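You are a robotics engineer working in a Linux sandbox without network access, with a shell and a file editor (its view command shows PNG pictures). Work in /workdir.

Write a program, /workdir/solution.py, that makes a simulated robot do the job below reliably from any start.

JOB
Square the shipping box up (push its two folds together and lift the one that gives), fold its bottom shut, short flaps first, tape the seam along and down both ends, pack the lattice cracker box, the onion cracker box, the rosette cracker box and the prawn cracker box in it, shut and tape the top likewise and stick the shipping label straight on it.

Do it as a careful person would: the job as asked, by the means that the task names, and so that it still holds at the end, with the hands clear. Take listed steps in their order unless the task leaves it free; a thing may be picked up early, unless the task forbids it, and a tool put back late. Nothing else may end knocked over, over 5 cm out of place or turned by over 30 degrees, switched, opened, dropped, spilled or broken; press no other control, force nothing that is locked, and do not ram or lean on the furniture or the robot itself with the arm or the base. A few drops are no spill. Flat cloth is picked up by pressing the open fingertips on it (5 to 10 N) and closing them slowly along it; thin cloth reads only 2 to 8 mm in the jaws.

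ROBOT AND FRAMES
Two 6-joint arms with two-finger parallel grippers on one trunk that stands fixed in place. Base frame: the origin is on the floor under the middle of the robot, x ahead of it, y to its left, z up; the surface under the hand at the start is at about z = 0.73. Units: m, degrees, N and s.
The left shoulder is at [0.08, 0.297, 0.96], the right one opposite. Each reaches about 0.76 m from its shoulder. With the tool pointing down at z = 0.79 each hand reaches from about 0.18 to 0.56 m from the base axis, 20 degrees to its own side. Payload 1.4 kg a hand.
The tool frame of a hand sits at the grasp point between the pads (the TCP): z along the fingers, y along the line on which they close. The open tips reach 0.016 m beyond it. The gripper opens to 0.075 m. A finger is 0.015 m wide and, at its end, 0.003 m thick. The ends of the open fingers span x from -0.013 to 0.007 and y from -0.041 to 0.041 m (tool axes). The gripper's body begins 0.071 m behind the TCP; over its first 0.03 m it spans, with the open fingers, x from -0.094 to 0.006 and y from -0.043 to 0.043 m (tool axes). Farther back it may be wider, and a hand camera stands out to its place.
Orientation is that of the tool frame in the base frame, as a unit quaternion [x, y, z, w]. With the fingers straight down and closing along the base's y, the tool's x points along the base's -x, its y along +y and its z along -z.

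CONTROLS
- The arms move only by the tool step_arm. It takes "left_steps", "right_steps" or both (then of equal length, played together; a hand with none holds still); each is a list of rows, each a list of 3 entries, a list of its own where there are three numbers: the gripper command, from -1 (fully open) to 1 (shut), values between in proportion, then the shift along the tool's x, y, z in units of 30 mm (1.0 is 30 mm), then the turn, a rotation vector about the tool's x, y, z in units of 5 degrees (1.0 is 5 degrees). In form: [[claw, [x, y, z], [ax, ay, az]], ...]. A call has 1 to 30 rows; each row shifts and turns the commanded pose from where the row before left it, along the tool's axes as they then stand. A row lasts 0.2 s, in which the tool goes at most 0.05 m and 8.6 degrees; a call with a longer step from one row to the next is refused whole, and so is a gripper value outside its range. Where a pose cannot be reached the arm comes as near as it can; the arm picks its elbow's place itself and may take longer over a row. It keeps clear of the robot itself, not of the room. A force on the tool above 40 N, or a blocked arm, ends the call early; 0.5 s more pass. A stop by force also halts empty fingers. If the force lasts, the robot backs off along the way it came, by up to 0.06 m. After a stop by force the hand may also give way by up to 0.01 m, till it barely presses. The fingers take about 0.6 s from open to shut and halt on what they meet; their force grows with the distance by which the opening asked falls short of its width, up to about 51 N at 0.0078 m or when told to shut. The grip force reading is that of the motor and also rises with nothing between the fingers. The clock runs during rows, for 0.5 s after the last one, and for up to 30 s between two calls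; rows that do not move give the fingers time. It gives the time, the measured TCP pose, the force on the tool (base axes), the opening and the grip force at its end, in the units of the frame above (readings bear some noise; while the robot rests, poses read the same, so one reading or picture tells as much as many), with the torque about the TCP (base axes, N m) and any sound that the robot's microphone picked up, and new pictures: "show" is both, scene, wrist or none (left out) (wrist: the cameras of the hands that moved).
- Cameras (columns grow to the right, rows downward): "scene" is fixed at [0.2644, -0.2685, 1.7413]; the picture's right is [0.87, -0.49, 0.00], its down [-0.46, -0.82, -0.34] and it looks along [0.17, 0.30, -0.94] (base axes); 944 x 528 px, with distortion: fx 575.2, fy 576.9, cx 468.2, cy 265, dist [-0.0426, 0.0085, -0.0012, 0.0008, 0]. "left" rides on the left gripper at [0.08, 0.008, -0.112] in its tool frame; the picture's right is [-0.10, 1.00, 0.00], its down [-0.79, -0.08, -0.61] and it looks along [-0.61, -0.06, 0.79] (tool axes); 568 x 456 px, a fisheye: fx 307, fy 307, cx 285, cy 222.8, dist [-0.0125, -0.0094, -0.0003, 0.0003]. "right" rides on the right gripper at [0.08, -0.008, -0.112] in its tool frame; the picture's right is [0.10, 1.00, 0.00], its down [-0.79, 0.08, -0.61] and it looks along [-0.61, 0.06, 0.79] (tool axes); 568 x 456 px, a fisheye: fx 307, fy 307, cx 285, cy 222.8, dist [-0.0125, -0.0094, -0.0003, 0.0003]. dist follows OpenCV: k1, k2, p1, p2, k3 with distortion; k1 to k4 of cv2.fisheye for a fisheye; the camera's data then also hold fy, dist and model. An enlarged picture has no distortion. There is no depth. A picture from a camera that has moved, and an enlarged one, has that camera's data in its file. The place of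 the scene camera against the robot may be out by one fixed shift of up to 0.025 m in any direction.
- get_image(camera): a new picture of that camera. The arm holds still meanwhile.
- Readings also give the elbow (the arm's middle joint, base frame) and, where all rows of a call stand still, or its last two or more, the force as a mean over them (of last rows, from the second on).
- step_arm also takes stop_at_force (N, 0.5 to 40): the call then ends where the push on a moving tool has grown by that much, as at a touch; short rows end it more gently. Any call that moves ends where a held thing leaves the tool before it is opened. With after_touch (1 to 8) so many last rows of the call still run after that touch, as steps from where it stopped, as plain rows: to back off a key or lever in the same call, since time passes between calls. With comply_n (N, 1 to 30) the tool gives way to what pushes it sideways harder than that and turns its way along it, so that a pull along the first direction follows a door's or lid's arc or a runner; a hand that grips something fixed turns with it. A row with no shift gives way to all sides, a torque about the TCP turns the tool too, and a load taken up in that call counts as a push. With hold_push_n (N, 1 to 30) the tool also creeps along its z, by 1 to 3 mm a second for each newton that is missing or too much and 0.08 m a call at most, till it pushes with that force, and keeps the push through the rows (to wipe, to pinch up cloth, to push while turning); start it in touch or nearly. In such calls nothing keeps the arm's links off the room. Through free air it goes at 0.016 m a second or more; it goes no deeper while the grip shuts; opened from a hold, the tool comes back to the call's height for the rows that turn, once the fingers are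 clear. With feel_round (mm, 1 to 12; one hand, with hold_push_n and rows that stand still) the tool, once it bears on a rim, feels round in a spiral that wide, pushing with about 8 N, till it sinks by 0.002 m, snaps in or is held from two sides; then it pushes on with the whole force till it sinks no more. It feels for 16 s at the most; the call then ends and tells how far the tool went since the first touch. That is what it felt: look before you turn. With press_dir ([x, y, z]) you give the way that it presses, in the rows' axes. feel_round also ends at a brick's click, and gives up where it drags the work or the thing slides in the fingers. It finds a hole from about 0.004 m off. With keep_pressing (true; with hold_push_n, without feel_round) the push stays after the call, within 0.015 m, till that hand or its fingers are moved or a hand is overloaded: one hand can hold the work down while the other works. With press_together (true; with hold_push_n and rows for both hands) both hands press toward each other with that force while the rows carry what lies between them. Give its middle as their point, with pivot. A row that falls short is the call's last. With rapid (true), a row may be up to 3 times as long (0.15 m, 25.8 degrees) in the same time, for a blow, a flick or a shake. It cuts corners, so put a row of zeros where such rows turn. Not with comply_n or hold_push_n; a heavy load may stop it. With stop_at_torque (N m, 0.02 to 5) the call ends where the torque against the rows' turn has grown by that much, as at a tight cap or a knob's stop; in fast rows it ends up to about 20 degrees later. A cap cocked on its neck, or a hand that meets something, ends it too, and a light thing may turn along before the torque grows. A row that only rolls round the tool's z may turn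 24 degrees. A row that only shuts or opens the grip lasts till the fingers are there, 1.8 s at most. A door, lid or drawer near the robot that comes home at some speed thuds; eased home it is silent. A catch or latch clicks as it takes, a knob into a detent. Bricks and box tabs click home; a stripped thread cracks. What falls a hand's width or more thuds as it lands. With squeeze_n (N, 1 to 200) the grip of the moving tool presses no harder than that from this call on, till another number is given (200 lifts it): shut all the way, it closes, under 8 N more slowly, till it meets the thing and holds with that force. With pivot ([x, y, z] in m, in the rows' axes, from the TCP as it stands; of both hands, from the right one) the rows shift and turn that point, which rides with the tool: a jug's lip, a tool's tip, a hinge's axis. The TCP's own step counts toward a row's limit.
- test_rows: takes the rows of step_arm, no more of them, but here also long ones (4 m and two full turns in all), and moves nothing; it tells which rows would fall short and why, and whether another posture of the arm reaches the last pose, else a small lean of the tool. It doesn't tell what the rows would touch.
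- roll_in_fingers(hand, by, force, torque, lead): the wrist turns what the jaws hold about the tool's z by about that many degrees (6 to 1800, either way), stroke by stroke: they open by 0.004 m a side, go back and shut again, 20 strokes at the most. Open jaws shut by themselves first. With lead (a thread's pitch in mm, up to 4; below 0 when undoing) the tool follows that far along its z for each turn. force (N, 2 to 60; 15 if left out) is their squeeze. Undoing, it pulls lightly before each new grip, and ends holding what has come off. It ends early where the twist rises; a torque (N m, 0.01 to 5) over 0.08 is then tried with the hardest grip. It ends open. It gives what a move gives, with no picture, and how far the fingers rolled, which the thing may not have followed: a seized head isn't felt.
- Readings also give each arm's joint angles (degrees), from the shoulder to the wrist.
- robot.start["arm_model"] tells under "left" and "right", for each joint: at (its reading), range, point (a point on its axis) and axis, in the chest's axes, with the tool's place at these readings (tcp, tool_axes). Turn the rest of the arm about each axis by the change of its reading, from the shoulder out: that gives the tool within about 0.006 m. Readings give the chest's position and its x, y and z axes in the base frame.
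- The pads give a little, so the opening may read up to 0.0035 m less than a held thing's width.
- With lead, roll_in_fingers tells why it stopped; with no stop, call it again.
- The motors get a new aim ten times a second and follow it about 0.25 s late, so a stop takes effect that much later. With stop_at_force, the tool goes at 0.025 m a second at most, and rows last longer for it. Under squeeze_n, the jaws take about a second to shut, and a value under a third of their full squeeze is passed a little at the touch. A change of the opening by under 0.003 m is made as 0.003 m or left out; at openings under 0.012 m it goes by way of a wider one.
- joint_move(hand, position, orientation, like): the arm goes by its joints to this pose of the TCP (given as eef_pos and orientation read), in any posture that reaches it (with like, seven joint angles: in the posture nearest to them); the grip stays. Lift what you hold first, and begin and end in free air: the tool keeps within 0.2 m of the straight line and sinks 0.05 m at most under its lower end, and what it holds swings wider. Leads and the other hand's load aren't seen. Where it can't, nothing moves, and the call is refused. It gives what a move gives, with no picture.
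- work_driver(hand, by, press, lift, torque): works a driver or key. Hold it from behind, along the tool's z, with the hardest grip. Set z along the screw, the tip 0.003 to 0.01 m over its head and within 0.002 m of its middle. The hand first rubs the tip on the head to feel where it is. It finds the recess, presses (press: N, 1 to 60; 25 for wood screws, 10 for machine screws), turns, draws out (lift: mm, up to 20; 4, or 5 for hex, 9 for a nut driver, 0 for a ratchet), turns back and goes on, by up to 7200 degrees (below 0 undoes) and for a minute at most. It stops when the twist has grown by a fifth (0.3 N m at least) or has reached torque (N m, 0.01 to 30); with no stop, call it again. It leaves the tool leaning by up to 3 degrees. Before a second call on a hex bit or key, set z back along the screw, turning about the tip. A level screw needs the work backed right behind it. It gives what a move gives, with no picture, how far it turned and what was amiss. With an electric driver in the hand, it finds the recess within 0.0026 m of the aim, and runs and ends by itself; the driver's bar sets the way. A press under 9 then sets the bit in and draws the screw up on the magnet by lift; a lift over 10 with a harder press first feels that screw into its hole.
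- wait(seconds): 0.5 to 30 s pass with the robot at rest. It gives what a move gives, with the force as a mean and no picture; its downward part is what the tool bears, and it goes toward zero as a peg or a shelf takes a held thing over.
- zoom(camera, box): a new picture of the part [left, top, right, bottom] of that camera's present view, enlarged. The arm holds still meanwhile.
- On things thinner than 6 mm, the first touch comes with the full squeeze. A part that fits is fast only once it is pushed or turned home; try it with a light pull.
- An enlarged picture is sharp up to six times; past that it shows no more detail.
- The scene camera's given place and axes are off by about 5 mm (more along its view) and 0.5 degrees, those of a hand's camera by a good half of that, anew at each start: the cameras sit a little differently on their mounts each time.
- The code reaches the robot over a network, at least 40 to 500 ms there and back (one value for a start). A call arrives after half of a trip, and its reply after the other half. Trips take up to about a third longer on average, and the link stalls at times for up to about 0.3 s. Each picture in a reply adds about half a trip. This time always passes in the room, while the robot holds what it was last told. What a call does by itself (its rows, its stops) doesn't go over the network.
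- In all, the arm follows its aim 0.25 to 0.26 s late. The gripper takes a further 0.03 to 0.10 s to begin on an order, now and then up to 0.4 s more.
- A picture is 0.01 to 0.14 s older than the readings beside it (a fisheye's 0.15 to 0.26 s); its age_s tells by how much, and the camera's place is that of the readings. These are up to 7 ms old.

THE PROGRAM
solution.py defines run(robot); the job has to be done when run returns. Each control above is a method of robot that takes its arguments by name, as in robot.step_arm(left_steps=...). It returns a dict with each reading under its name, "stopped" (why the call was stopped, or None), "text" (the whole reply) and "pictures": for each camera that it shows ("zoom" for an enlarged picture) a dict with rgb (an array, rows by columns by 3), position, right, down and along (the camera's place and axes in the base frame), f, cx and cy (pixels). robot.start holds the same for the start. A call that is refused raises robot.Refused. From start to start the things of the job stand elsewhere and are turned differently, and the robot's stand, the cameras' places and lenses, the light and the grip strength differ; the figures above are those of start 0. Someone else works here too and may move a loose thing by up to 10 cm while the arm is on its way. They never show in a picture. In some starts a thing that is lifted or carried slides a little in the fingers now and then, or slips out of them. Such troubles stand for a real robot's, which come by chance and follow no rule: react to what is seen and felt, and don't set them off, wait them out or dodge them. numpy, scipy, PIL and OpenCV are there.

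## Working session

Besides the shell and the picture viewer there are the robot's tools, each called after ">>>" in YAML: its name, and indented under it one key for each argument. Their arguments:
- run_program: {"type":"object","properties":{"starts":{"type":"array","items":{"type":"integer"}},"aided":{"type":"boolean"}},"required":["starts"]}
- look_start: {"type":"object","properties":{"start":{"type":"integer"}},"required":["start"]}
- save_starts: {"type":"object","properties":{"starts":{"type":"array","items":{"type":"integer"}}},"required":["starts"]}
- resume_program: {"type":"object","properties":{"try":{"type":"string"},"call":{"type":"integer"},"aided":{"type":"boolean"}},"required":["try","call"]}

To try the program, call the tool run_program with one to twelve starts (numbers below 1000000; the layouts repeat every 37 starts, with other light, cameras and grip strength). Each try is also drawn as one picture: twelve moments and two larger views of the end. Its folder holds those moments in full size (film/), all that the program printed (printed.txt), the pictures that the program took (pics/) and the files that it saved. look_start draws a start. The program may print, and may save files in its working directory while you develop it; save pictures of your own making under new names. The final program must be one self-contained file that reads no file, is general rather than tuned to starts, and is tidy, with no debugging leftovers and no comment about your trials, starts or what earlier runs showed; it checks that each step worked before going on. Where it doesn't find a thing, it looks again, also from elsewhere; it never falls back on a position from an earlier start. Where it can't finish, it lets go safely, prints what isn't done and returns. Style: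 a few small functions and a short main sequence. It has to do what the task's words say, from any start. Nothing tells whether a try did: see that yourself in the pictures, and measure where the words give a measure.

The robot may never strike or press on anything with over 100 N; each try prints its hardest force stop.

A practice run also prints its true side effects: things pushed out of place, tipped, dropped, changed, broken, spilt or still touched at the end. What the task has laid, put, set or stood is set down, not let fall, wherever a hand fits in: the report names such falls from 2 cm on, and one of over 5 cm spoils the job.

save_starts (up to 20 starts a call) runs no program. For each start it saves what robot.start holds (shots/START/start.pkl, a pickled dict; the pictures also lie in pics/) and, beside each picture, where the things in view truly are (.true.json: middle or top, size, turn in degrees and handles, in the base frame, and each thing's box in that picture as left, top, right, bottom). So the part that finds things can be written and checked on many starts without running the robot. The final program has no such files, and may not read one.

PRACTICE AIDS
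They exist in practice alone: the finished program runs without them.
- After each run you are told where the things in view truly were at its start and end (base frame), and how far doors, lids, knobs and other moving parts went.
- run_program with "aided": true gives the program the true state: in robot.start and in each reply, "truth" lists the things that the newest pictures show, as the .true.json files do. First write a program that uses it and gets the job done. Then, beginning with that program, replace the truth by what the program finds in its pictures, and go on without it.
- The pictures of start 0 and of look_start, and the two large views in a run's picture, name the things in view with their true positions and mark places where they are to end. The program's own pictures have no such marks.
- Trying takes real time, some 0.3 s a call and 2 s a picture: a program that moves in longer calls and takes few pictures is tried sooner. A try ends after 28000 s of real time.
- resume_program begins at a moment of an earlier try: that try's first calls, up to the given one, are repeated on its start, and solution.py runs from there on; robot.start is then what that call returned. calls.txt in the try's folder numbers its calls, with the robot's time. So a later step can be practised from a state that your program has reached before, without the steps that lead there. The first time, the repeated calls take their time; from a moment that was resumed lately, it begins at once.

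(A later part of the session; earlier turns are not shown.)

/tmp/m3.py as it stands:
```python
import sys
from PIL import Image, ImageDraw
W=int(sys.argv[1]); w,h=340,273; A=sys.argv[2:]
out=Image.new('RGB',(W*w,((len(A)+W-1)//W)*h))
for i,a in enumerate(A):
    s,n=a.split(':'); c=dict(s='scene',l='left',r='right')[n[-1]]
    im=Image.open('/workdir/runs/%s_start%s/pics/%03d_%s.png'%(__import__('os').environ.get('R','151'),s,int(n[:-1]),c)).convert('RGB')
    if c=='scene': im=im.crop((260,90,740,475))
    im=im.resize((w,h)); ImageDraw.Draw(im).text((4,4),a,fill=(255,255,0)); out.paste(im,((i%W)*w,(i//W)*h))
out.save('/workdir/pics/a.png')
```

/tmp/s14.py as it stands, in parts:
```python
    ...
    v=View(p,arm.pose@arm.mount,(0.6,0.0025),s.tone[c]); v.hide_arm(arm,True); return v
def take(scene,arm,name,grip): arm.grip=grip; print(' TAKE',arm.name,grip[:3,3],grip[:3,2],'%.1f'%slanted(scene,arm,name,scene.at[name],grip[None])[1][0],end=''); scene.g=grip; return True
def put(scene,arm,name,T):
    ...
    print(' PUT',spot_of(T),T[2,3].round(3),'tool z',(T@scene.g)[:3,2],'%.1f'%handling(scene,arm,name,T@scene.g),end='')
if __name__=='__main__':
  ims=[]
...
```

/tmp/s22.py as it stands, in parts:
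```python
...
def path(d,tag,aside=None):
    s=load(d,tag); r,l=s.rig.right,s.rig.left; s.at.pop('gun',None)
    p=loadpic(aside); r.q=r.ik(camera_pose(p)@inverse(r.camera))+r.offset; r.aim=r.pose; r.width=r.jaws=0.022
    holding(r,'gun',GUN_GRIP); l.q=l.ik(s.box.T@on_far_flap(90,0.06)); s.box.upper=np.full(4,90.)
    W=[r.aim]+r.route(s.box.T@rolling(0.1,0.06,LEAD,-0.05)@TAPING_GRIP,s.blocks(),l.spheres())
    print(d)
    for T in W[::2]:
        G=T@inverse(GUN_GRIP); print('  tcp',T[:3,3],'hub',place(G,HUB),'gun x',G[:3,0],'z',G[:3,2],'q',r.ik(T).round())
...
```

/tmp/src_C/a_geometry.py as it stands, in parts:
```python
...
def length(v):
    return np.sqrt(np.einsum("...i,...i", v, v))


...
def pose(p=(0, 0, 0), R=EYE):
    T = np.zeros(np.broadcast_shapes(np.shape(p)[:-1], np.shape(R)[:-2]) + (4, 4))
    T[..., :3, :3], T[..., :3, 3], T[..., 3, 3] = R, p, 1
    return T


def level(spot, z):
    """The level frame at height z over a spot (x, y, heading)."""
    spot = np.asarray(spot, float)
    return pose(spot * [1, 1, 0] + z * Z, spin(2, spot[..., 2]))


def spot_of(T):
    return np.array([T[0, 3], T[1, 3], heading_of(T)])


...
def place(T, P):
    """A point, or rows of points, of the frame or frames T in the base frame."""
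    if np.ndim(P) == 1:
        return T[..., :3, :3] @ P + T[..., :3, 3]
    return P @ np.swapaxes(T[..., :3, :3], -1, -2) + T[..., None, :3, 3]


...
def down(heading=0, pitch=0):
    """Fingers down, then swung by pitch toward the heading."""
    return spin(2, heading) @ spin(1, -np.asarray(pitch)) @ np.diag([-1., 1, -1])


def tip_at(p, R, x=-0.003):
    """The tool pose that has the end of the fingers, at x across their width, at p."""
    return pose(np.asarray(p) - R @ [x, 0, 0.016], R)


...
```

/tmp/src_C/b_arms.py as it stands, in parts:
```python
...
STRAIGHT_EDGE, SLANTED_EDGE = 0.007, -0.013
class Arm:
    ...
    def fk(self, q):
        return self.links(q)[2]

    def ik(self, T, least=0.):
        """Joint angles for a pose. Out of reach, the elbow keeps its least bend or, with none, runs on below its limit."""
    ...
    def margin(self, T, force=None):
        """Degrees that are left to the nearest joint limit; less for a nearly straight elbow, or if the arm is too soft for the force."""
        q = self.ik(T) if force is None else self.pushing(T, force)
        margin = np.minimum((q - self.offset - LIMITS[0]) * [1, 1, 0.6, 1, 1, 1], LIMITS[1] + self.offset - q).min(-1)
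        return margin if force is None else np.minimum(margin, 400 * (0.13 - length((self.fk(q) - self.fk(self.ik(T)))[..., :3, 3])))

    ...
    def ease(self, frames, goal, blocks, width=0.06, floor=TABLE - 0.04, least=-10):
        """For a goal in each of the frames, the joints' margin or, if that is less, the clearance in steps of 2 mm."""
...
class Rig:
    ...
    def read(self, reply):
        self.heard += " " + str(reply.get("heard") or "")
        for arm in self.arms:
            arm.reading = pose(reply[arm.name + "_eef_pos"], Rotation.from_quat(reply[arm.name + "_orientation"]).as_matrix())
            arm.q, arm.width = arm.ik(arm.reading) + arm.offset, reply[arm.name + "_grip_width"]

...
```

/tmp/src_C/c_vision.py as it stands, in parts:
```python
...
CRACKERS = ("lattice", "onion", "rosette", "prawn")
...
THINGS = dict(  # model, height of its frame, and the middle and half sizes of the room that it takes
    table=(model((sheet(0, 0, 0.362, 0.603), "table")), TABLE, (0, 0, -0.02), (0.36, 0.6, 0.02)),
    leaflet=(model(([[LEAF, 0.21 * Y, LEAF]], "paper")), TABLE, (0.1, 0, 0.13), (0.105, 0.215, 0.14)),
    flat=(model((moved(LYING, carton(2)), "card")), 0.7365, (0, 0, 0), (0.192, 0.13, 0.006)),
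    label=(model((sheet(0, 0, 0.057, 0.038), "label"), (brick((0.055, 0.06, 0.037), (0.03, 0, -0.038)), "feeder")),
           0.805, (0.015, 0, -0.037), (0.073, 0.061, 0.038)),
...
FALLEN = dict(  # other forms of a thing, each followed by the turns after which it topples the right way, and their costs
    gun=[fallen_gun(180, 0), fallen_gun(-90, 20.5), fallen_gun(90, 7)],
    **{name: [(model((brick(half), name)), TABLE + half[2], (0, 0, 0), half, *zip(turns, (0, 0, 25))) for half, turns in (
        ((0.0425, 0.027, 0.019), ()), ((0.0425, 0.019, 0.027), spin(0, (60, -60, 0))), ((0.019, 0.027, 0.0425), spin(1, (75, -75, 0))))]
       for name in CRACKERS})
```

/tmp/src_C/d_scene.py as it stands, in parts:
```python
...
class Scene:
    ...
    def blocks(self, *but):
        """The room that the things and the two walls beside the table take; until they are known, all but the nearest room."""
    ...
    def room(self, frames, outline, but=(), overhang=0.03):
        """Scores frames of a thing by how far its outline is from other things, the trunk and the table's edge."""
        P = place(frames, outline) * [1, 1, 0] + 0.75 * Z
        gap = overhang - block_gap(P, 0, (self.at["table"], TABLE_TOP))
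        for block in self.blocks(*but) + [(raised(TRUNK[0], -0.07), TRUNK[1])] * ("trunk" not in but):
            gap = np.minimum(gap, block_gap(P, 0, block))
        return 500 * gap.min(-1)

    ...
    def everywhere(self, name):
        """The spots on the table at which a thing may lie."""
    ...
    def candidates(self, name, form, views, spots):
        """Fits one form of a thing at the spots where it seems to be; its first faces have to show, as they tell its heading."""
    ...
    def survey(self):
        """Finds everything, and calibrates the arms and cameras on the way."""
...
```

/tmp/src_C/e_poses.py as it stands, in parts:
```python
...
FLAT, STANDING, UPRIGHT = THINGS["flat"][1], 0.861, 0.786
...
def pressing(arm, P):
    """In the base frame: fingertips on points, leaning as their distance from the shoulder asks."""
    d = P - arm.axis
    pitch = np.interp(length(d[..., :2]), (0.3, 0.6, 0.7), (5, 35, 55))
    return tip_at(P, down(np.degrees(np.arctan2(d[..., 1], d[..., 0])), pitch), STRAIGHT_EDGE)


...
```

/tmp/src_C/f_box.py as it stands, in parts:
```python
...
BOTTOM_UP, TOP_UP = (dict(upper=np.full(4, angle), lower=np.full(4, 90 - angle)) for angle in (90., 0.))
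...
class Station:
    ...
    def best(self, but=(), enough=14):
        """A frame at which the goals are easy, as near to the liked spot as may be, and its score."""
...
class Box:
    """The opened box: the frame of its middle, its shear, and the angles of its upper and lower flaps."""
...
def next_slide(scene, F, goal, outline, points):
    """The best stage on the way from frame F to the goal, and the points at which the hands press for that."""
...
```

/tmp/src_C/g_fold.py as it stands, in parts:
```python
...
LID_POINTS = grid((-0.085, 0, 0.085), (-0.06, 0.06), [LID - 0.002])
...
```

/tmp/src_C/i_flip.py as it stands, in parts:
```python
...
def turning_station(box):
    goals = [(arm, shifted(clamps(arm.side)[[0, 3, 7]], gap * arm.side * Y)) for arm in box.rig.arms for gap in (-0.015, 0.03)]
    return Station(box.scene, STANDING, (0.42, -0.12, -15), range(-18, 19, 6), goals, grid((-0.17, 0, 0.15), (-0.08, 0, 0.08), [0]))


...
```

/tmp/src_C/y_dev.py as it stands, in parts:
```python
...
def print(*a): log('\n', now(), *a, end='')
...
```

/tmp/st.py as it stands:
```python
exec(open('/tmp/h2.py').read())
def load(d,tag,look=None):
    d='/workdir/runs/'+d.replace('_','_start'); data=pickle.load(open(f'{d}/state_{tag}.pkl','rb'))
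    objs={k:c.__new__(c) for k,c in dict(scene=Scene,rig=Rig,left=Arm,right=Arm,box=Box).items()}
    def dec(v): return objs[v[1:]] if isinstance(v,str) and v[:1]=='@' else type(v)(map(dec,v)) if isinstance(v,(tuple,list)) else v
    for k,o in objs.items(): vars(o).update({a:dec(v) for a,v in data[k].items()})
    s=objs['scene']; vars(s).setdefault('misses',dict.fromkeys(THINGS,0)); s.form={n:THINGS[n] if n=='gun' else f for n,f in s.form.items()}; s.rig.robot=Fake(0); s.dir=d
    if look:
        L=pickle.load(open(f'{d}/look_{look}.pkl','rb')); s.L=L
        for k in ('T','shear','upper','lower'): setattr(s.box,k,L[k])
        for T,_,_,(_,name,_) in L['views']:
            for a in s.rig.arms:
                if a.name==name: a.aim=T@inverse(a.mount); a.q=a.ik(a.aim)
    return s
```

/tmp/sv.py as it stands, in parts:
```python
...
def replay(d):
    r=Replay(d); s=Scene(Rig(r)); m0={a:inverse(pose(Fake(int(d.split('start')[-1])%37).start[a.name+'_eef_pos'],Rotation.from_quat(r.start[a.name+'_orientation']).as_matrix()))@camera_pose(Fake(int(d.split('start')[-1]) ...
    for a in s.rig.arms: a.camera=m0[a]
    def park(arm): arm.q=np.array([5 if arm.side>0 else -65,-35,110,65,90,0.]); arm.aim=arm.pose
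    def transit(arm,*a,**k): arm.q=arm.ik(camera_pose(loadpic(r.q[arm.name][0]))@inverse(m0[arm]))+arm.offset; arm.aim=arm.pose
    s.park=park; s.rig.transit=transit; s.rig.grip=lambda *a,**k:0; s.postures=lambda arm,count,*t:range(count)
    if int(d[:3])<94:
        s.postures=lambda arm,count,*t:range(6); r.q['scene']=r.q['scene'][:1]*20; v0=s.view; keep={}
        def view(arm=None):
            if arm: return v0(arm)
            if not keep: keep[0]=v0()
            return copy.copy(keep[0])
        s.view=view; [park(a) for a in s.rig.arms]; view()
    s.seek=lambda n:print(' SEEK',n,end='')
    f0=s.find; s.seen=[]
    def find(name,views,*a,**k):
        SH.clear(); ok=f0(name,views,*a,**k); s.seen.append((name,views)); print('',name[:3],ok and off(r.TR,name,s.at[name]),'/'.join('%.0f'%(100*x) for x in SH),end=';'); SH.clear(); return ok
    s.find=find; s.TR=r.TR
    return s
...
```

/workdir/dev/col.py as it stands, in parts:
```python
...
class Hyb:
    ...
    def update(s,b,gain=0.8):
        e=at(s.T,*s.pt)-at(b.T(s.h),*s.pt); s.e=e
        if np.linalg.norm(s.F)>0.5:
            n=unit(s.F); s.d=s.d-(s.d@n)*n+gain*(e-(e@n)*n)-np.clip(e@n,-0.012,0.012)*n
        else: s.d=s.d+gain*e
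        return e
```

View /workdir/pics/a.png

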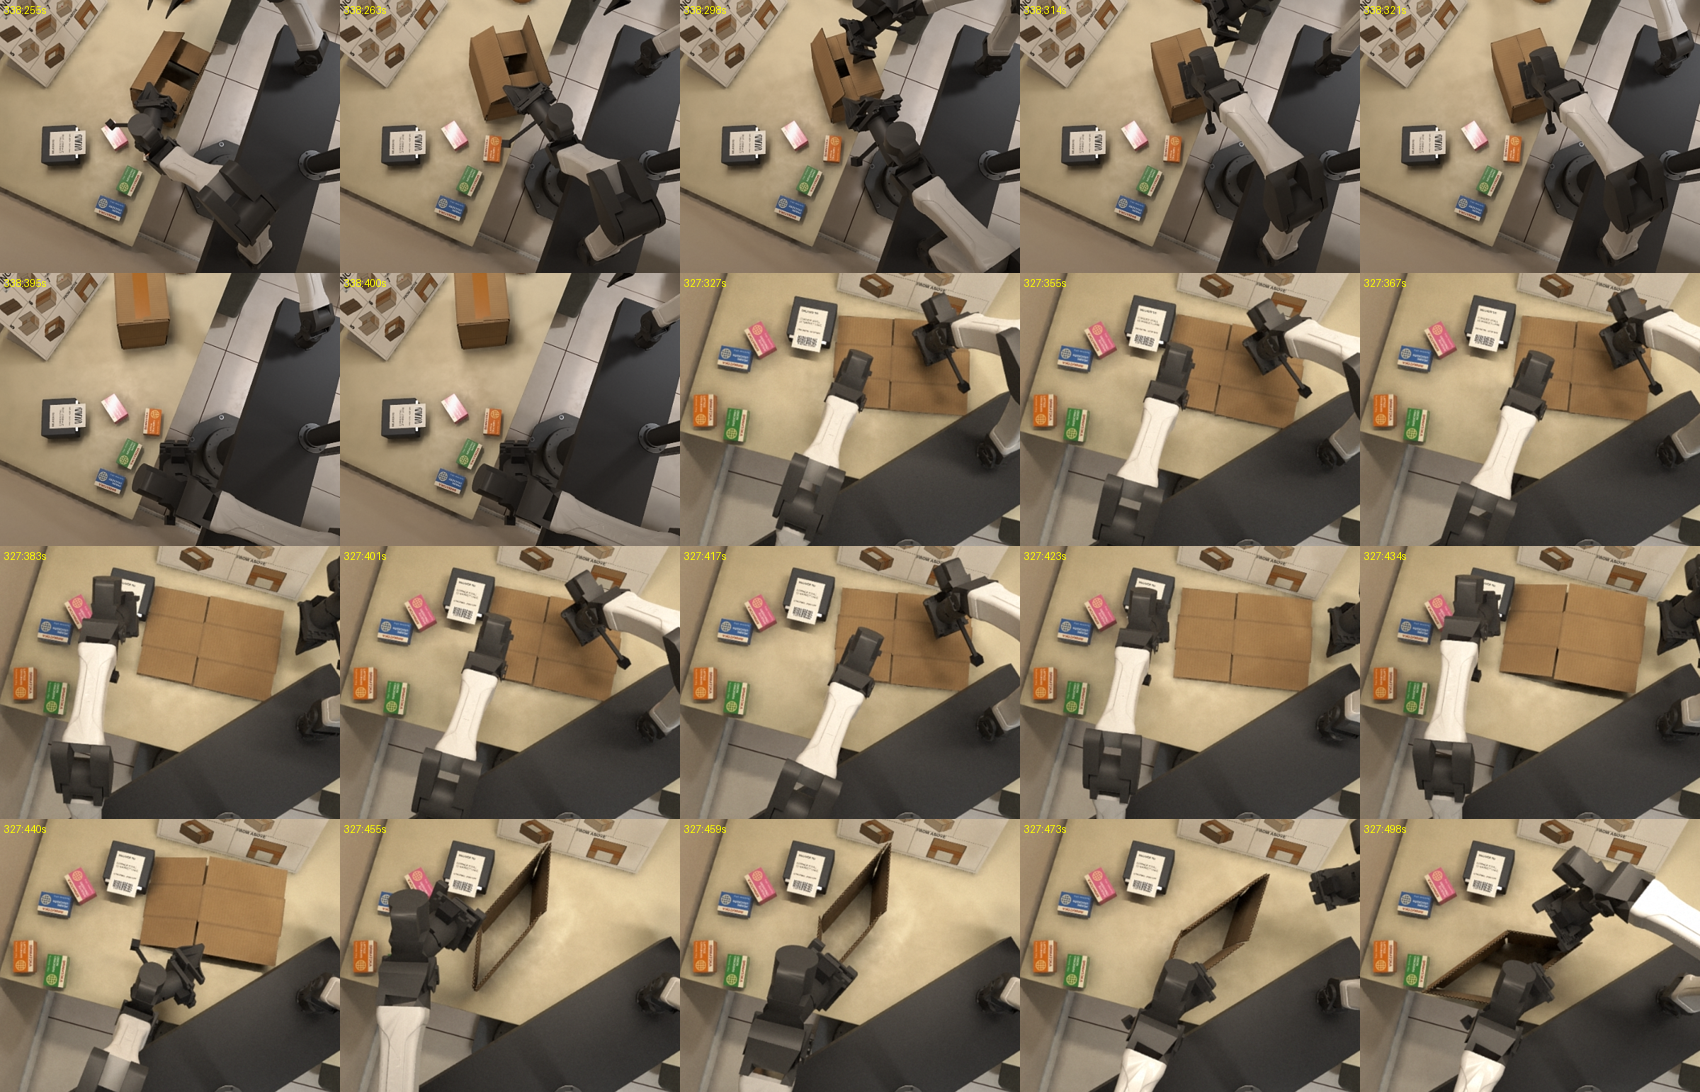

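```bash
cd /workdir; cat > /tmp/r1.py <<'E'
exec(open('/tmp/sv.py').read().split("if __name__")[0])
exec('def vw'+open('/tmp/s14.py').read().split('def vw')[1].split('def take')[0])
def surveyed(d):
    f=f'/tmp/sv_{d}.pkl'; s=replay(d); s.dir='/workdir/runs/'+d
    if os.path.exists(f):
        s.at,s.tone,s.eye,s.eye_spread,arms=pickle.load(open(f,'rb'))
        for a,(o,se) in zip(s.rig.arms,arms): a.offset,a.seat=o,se
        s.home=dict(s.at)
    else:
        s.survey(); pickle.dump((s.at,s.tone,s.eye,s.eye_spread,[(a.offset,a.seat) for a in s.rig.arms]),open(f,'wb'))
    for k in ('find','seek','postures','park'): vars(s).pop(k,None)
    for a in s.rig.arms: a.aim=a.fk(a.folded); a.q=a.ik(a.aim)
    return s
if __name__=='__main__' and sys.argv[0].endswith('r1.py'):
    s=surveyed(sys.argv[1]); print({k:spot_of(v).round(2) for k,v in s.at.items()})
E
for d in 332 338 327 339; do timeout 250 python3 /tmp/r1.py 155_start$d > /tmp/r1_$d.txt 2>&1 & done; R=155 python3 /tmp/m3.py 5 332:812l 332:813r 332:818r 332:824r 332:826r 332:828r 332:832r 332:834r 332:869r 332:872r 332:876r 332:878r 332:914r 332:916r 332:921r; wait; tail -n 3 /tmp/r1_*.txt
```

```text
==> /tmp/r1_327.txt <==
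 lea (0.50,-0.37,-47) 92; fla -7,1/0 98; lab -4,1/0 92; gun (0.02,-0.44,-46) 89; lat -4,-2/-0 81/24; oni -8,1/-1 80/35; ros -8,1/0 96/96; pra -5,1/0 83/34;{'flat': array([   0.26,   -0.25, -131.09]), 'table': array([  0.35,  -0.31, -45.44]), 'leaflet': array([  0.5 ,  -0.37, -47.02]), 'label': array([  0.55,  -0.09, -39.84]), 'gun': array([  0.02,  -0.44, -45.85]), 'lattice': array([   0.44,    0.08, -140.57]), 'onion': array([  0.45,   0.22, 142.29]), 'rosette': array([  0.41,  -0.02, -39.72]), 'prawn': array([ 0.61,  0.13, 48.86])}

==> /tmp/r1_332.txt <==
 lea (0.48,-0.28,-55) 40/34/31/34/32/93; fla -9,-1/1 98; lab -7,5/0 84; gun (0.06,-0.41,-56) 56/89; lat -13,2/1 85/75; oni -14,8/0 72/72; ros -13,2/0 87/54; pra -8,4/1 77/41;{'flat': array([   0.27,   -0.22, -146.93]), 'table': array([  0.41,  -0.31, -44.7 ]), 'leaflet': array([  0.49,  -0.28, -55.56]), 'label': array([  0.67,  -0.01, -41.54]), 'gun': array([  0.06,  -0.42, -55.15]), 'lattice': array([  0.41,   0.12, 161.51]), 'onion': array([   0.64,    0.16, -142.97]), 'rosette': array([  0.44,  -0.01, 134.18]), 'prawn': array([  0.58,   0.04, 177.2 ])}

==> /tmp/r1_338.txt <==
 lea (0.83,-0.13,-5) 44/96; fla -4,8/2 96; lab -17,20/2 11/9/87; gun (0.56,-0.51,12) 94; lat -12,7/2 85/26; oni -21,7/2 74/18; ros -13,12/3 74/75; pra -20,13/2 76/40;{'flat': array([  0.48,  -0.15, -70.54]), 'table': array([ 0.71, -0.15,  1.34]), 'leaflet': array([ 0.83, -0.13, -5.61]), 'label': array([ 0.66,  0.23, 27.57]), 'gun': array([ 0.56, -0.51, 11.51]), 'lattice': array([  0.41,   0.11, -64.06]), 'onion': array([ 0.43,  0.26, 88.92]), 'rosette': array([  0.54,   0.11, -15.55]), 'prawn': array([0.45, 0.36, 4.56])}

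==> /tmp/r1_339.txt <==
 lea (0.42,-0.53,-44) 76; fla 1,3/1 92; lab 0,10/1 88; gun (-0.05,-0.53,-13) 57/63/49/62/46/86; lat -6,7/2 81/37; oni -8,8/1 79/80; ros -6,8/2 90/25; pra -2,8/1 88/44;{'flat': array([   0.25,   -0.28, -163.93]), 'table': array([  0.36,  -0.38, -44.55]), 'leaflet': array([  0.41,  -0.53, -45.62]), 'label': array([  0.56,  -0.11, -39.47]), 'gun': array([ -0.05,  -0.52, -13.35]), 'lattice': array([   0.33,    0.02, -115.57]), 'onion': array([   0.47,    0.08, -123.41]), 'rosette': array([   0.46,   -0.05, -134.24]), 'prawn': array([  0.66,  -0.02, 164.91])}
```

View /workdir/pics/a.png

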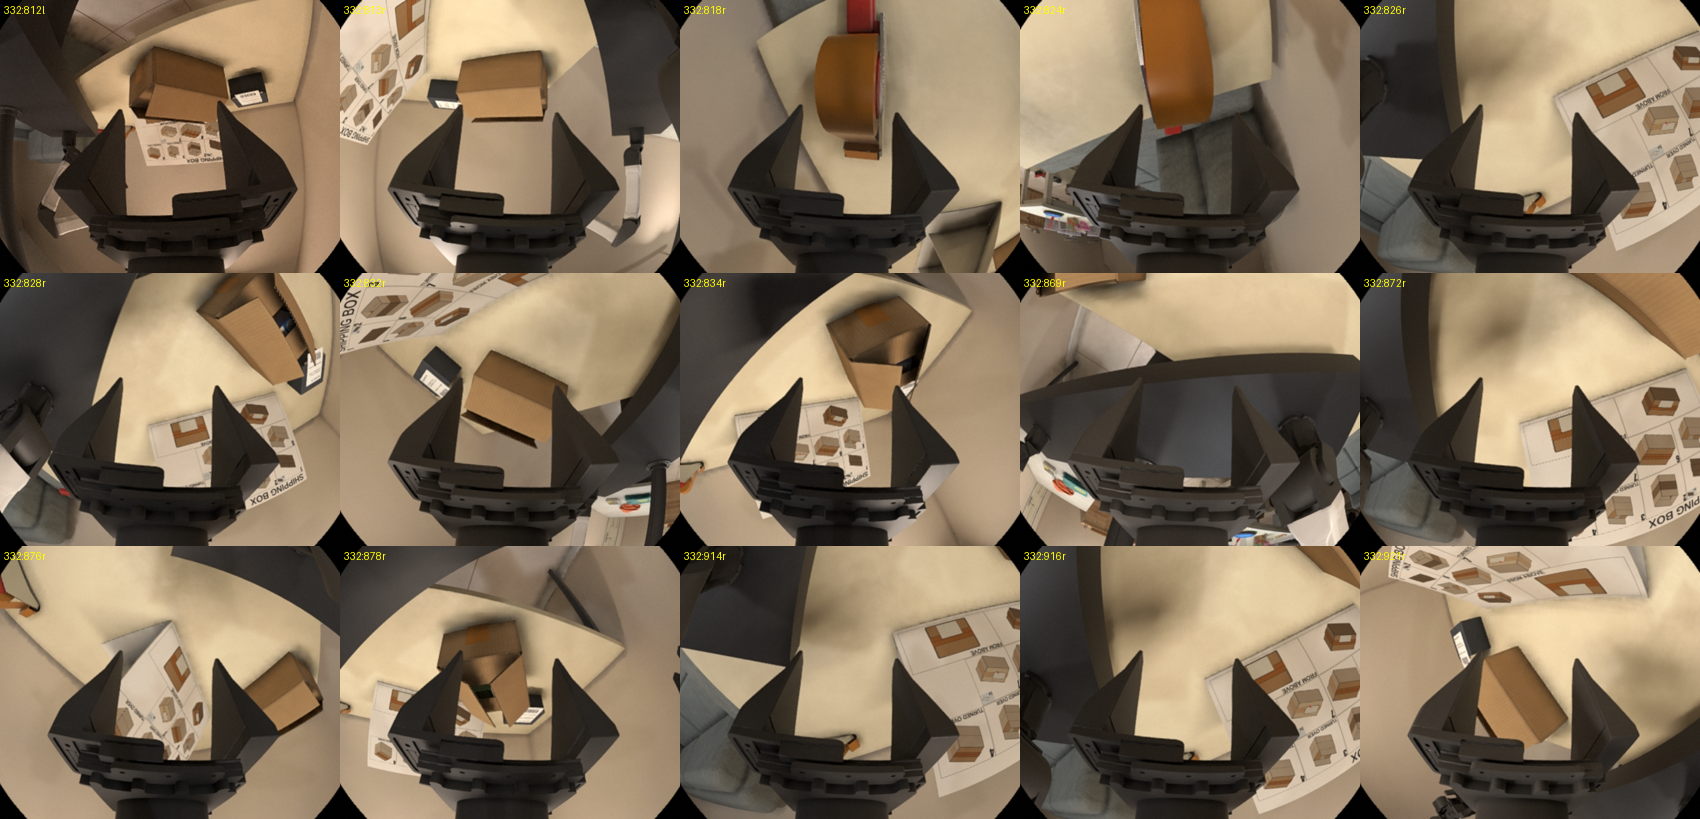

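```bash
cd /workdir; cat > /tmp/r2.py <<'E'
exec(open('/tmp/r1.py').read().rsplit("if __name__",1)[0])
s=surveyed('155_start332'); s.at.pop('flat'); s.aside['gun']=s.at.pop('gun'); [s.at.pop(c) for c in CRACKERS]
sets=sys.argv[1:]; ims=[]
for names in sets:
    views=[vw(s,n) for n in names.split(',')]; s.at.pop('gun',None); t=time.time(); print(names,'tcp',s.rig.right.pose[:3,3],s.rig.right.pose[:3,2])
    for f in [THINGS['gun']]+FALLEN['gun']:
        fits=s.candidates('gun',f,views,s.everywhere('gun')); b=max(fits,key=lambda x:x[0]); print('   %.2f'%b[0],b[1],'%.3f'%f[1],len(fits),'mid',place(level(b[1],f[1]),np.array(f[2])))
E
ls runs/155_start332/pics | grep png | sort -n | awk -F_ '$1>=370 && $1<=465' | tr '\n' ' '
i=0; for a in 816_scene,818_right 822_scene,824_right 876_right,880_scene 458_scene; do i=$((i+1)); timeout 200 python3 /tmp/r2.py $a > /tmp/r2_$i.txt 2>&1 & done
cat > /tmp/r3.py <<'E'
exec(open('/tmp/r1.py').read().rsplit("if __name__",1)[0])
s=surveyed('155_start338'); s.at.pop('flat'); b=Box(s,level((0.608,-0.229,-63),STANDING),90); vars(b).update(BOTTOM_UP); b.taped=True
st=turning_station(b); goal,best=st.best(enough=12); print(spot_of(goal),best, 'room',s.room(b.T[None],st.outline,('box',)))
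P=place(b.T,LID_POINTS); print(P)
for arm in s.rig.arms: print(arm.name,arm.ease(pose(),pressing(arm,P),s.blocks('box'),0.02).round(), length((P-arm.axis)[:,:2]).round(2))
try: print(next_slide(s,b.T,goal,st.outline,LID_POINTS))
except Trouble as e: print(e)
E
python3 /tmp/r3.py; wait; tail /tmp/r2_?.txt
```

```text
370_scene.png 371_right.png 376_right.png 380_right.png 432_right.png 443_right.png 445_right.png 447_scene.png 450_right.png 454_right.png 456_scene.png 458_scene.png 459_left.png 460_right.png 464_scene.png 465_left.png [ 0.524 -0.076 -3.   ] 11.382306470424638 room [9.344]
[[ 0.516 -0.181  0.914]
 [ 0.623 -0.126  0.914]
 [ 0.555 -0.256  0.914]
 [ 0.661 -0.202  0.914]
 [ 0.593 -0.332  0.914]
 [ 0.7   -0.277  0.914]]
left [ -5. -14. -32. -52. -75. -96.] [0.66 0.71 0.74 0.78 0.83 0.86]
right [26.  4. 22. -1. 16. -2.] [0.47 0.59 0.5  0.61 0.53 0.64]
the box cannot be slid to where it is needed
==> /tmp/r2_1.txt <==
816_scene,818_right tcp [ 0.243 -0.801  0.867] [-0.096 -0.247 -0.964]
   0.19 [ 0.115 -0.857  7.433] 0.759 9 mid [ 0.203 -0.834  0.759]
   0.00 [ 0.105 -0.778 -7.366] 0.756 9 mid [ 0.191 -0.804  0.758]
   0.36 [ 0.111 -0.868 23.095] 0.763 9 mid [ 0.182 -0.84   0.809]
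   0.60 [ 0.118 -0.864 22.278] 0.750 4 mid [ 0.2   -0.829  0.786]

==> /tmp/r2_2.txt <==
822_scene,824_right tcp [ 0.238 -0.813  0.866] [-0.243 -0.308 -0.92 ]
   0.00 [   0.29    -0.8   -165.286] 0.759 9 mid [ 0.206 -0.835  0.759]
   0.00 [  0.056  -0.793 -11.532] 0.756 9 mid [ 0.139 -0.825  0.758]
   0.50 [   0.456   -0.729 -160.426] 0.763 9 mid [ 0.383 -0.753  0.809]
   0.00 [   0.339   -0.76  -153.118] 0.750 9 mid [ 0.26  -0.802  0.786]

==> /tmp/r2_3.txt <==
876_right,880_scene tcp [ 0.209 -0.414  0.985] [ 0.185 -0.01  -0.983]
   0.00 [ 0.218 -0.926 53.703] 0.759 9 mid [ 0.262 -0.846  0.759]
   0.00 [ 0.417  0.19  90.631] 0.756 9 mid [0.431 0.279 0.758]
   0.00 [-0.125 -0.393 13.564] 0.763 9 mid [-0.05  -0.376  0.809]
   0.00 [   0.324    0.159 -133.711] 0.750 9 mid [0.263 0.093 0.786]

==> /tmp/r2_4.txt <==
458_scene tcp [ 0.149 -0.491  1.085] [ 0.272 -0.583 -0.766]
   0.00 [0.521 0.241 4.039] 0.759 9 mid [0.61  0.259 0.759]
   0.00 [-0.023 -0.546 68.492] 0.756 9 mid [ 0.023 -0.47   0.758]
   0.00 [-0.073 -0.493 48.303] 0.763 9 mid [-0.021 -0.436  0.809]
   0.26 [ 0.129 -0.85  27.379] 0.750 9 mid [ 0.208 -0.807  0.786]
```

```bash
cd /workdir; cat >> /tmp/r3.py <<'E'
for arm in s.rig.arms:
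  for p in P:
    d=p-arm.axis; hd=np.degrees(np.arctan2(d[1],d[0]))
    print(arm.name,'%.2f'%length(d[:2]),[(k,round(float(arm.ease(pose(),tip_at(p,down(hd,k),STRAIGHT_EDGE)[None],s.blocks(),0.0)[0])),round(float(arm.margin(tip_at(p,down(hd,k),STRAIGHT_EDGE)[None])[0]))) for k in range(35,81,9)])
E
python3 /tmp/r3.py | tail -12; cat src/j_pack.py src/k_label.py; R=155 python3 /tmp/m3.py 5 327:485s 327:498s 327:508s 327:512s 327:522s 327:532s 327:552s 327:561s 327:568s 327:581s 327:593s 327:610s 327:639s 327:757s 327:907s
```

```text
left 0.66 [(35, -36, -36), (44, -16, -16), (53, 1, 12), (62, 1, 24), (71, 1, 32), (80, 0, 37)]
left 0.71 [(35, -58, -58), (44, -37, -37), (53, -18, -18), (62, 1, 9), (71, 1, 20), (80, 0, 27)]
left 0.74 [(35, -79, -79), (44, -56, -56), (53, -36, -36), (62, -19, -19), (71, 1, 4), (80, 0, 15)]
left 0.78 [(35, -102, -102), (44, -77, -77), (53, -56, -56), (62, -38, -38), (71, -23, -23), (80, -12, -12)]
left 0.83 [(35, -128, -128), (44, -103, -103), (53, -80, -80), (62, -61, -61), (71, -45, -45), (80, -34, -34)]
left 0.86 [(35, -151, -151), (44, -124, -124), (53, -101, -101), (62, -80, -80), (71, -64, -64), (80, -52, -52)]
right 0.47 [(35, 1, 39), (44, 1, 47), (53, 1, 54), (62, 1, 45), (71, 1, 36), (80, 0, 28)]
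right 0.59 [(35, 1, 7), (44, 1, 23), (53, 0, 34), (62, -6, 41), (71, -8, 47), (80, -11, 40)]
right 0.50 [(35, 1, 34), (44, 1, 43), (53, 1, 50), (62, 1, 51), (71, 1, 42), (80, 0, 30)]
right 0.61 [(35, -11, -11), (44, 1, 17), (53, -1, 29), (62, -9, 37), (71, -10, 44), (80, -11, 42)]
right 0.53 [(35, 1, 26), (44, 1, 36), (53, 1, 44), (62, 1, 51), (71, 1, 52), (80, 0, 33)]
right 0.64 [(35, -25, -25), (44, 1, 2), (53, -2, 21), (62, -12, 31), (71, -10, 38), (80, -7, 43)]


# ---------------------------------------------------------------- packing

SLOTS = ((1, -0.027), (-1, -0.027), (1, 0.011), (-1, 0.011))


def packing_station(box):
    left, right = box.rig.arms
    goals = [(right, flap_grip(-1)), (right, raised(flap_grip(-1), 0.03)), (left, in_box(0.045, 0, 0.178))]
    goals += [(left, in_box(0.058, 0.045 * side, z, 9 * side)) for side in (1, -1) for z in (-0.027, 0.08)]
    return Station(box.scene, UPRIGHT, (0.44, -0.02, -80), range(-14, 36, 7), goals)


def when_packing(box, but=LOOSE):
    """The scene as it will be with the box standing ready for the cracker boxes."""
    scene = copy.copy(box.scene)
    scene.at = dict(scene.at)
    Box(scene, packing_station(box).best(but)[0], 90)
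    return scene


def stranded(scene):
    """The cracker boxes that are left when the left hand has taken all that it can, one after the other."""
    for name in CRACKERS * 3:
        if name in scene.at and handiness(scene, name, [scene.rig.left]) > 2:
            del scene.at[name]
    return [name for name in CRACKERS if name in scene.at]


def stow(box, name, side, z):
    """Lets the cracker box in the left hand down along a long wall at the right end; returns whether it got there."""
    scene, rig, left = box.scene, box.rig, box.rig.left

    def go(x, y, height, lean=0, tries=1, **options):
        rig.settle({left: in_box(x, side * y, height, side * lean)}, box.T, tries, **options)

    for _ in range(3):
        scene.transit(left, box.T @ in_box(0.045, 0, 0.178), speed=0.025)
        if not still_held(scene, left, name):
            return False
        if box.look(0.015, 1, 3) < 0.02:
            break
    go(0.045, 0, 0.135, tries=2)
    go(0.058, 0, 0.13, tries=2, tolerance=0.003)
    go(0.058, 0.02, z + 0.075, 8, learn=0.3)
    go(0.058, 0.046, z + 0.05, 10, 2, slack=0.025)
    go(0.058, 0.044, z + 0.012, 8, 2, slack=0.025)
    go(0.058, 0.042, z - 0.003, 6, learn=0.3, speed=0.007)
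    left.carry(None)
    rig.grip(left, 0.063)
    rig.go({left: [in_box(0.058, 0.04 * side, z + 0.04, 8 * side), in_box(0.055, 0.02 * side, 0.09), in_box(0.05, 0, 0.175)]}, box.T, speed=0.02)
    return True


def pack(box):
    scene, left = box.scene, box.rig.left
    for _ in range(20):
        waiting = [name for name in CRACKERS if name not in box.packed]
        if not waiting:
            scene.watch(left, box.T)
            return box.look(0.015, 1, 3)
        grip, score, name = max(((*readiness(scene, name), name) for name in waiting), key=lambda choice: choice[1])
        if score < 1:
            clear_away(scene, max(waiting, key=lambda name: handiness(scene, name, box.rig.arms) - scene.misses[name]))
        elif take(scene, left, name, grip) and stow(box, name, *SLOTS[len(box.packed)]):
            box.packed.append(name)
    raise Trouble("the %s cracker box could not be packed" % waiting[0])


# ---------------------------------------------------------------- the label

LABEL_Y = 0.036


def laying(roll):
    """The hand's poses that lay the hanging label on the box, and that back away from it."""
    return np.array([pose((x, LABEL_Y, 0.049 + z), flat_hand(pitch, roll)) for x, z, pitch in (
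        (-0.03, 0.085, 72), (-0.032, 0.065, 74), (-0.043, 0.045, 78), (-0.052, 0.025, 80), (-0.056, 0.014, 80),
        (-0.085, 0.014, 80), (-0.1, 0.03, 72))])


def on_label(x, z):
    return tip_at((x, LABEL_Y, 0.049 + z), down(90, 40), STRAIGHT_EDGE)


def label_in(scene, T, reach):
    """Looks for the label about a frame; returns its spot in that frame, if it shows."""
    fit = Fit(lambda x: moved(T @ level(x, 0), sheet(0, 0, 0.057, 0.038)), ["label"], np.zeros(3), (reach, reach, 500 * reach),
              scene.views(T[:3, 3]), reach, 0.008)
    return fit.x if fit.share > 0.55 else None


def take_label(box):
    """Pinches the end of the label that stands out from its feeder and peels it off."""
    scene, rig, (left, right) = box.scene, box.rig, box.rig.arms
    scene.watch(right, box.T)
    for _ in range(4):
        pitch, roll = grid((72, 64), (1, -1)).T
        grips = pose((-0.057, 0, 0.004), flat_hand(pitch, roll))
        ease = [left.ease(scene.at["label"], T, scene.blocks("label"), 0.03) for T in (grips, shifted(grips, -0.05 * X), raised(grips, 0.1))]
        left.grip = grip = grips[(np.minimum(np.min(ease, 0), 8) + roll).argmax()]
        scene.transit(left, scene.at["label"] @ shifted(grip, (-0.05, 0, 0.01)), 0.03)
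        if scene.recheck("label") > 0.02:
            continue
        L = scene.at["label"]
        rig.settle({left: shifted(grip, -0.04 * X)}, L, 3, 0.002)
        rig.settle({left: grip}, L, 3, 0.002)
        rig.grip(left, 0, 4, squeeze_n=200)
        rig.go({left: [shifted(grip, d) for d in ((0, 0, 0.01), (0.005, 0, 0.025), (0.01, 0, 0.05), (0, 0, 0.1))]}, L, 0.3, speed=0.006)
        left.carry([[0, 0, 0.06, 0.05]], name="label")
        scene.transit(left, box.T @ raised(laying(np.sign(grip[2, 1]))[0], 0.02), speed=0.02)
        if label_in(scene, L, 0.006) is None:
            return
        left.carry(None)
    raise Trouble("the label did not come off its feeder")


def stick_label(box):
    scene, rig, (left, right) = box.scene, box.rig, box.rig.arms
    way = laying(np.sign(left.grip[2, 1]))
    for _ in range(3):
        scene.transit(left, box.T @ raised(way[0], 0.02), speed=0.02)
        if box.look(0.015, 1, 1) < 0.02:
            break
    B = box.T
    left.carry(None)
    for T in way[:5]:
        rig.settle({left: T}, B, tolerance=0.003)
    scene.transit(right, B @ on_label(0.025, 0.05), 0.03)
    rig.settle({right: on_label(0.025, 0.02)}, B)
    rig.go({right: (on_label(0.025, 0), -8 * Z)}, B, 0.5, touching=[right], speed=0.008)
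    rig.grip(left, 0.012)
    rig.go({left: list(way[5:])}, B, 0.3, speed=0.006)
    scene.park(left)
    for x in (0.04, 0, -0.04):
        rig.go({right: (on_label(x, 0), -7 * Z)}, B, 0.5, touching=[right], speed=0.008)
    rig.go({right: [right.pose, raised(right.pose, 0.05)]}, speed=0.015)
    scene.watch(right, B)


def check_label(box):
    box.look(0.015, 1, 1)
    spot = label_in(box.scene, box.T @ pose((0, LABEL_Y, LID)), 0.015)
    check(spot is not None and abs(spot[2]) < 8, "the label does not lie straight on the box")
```

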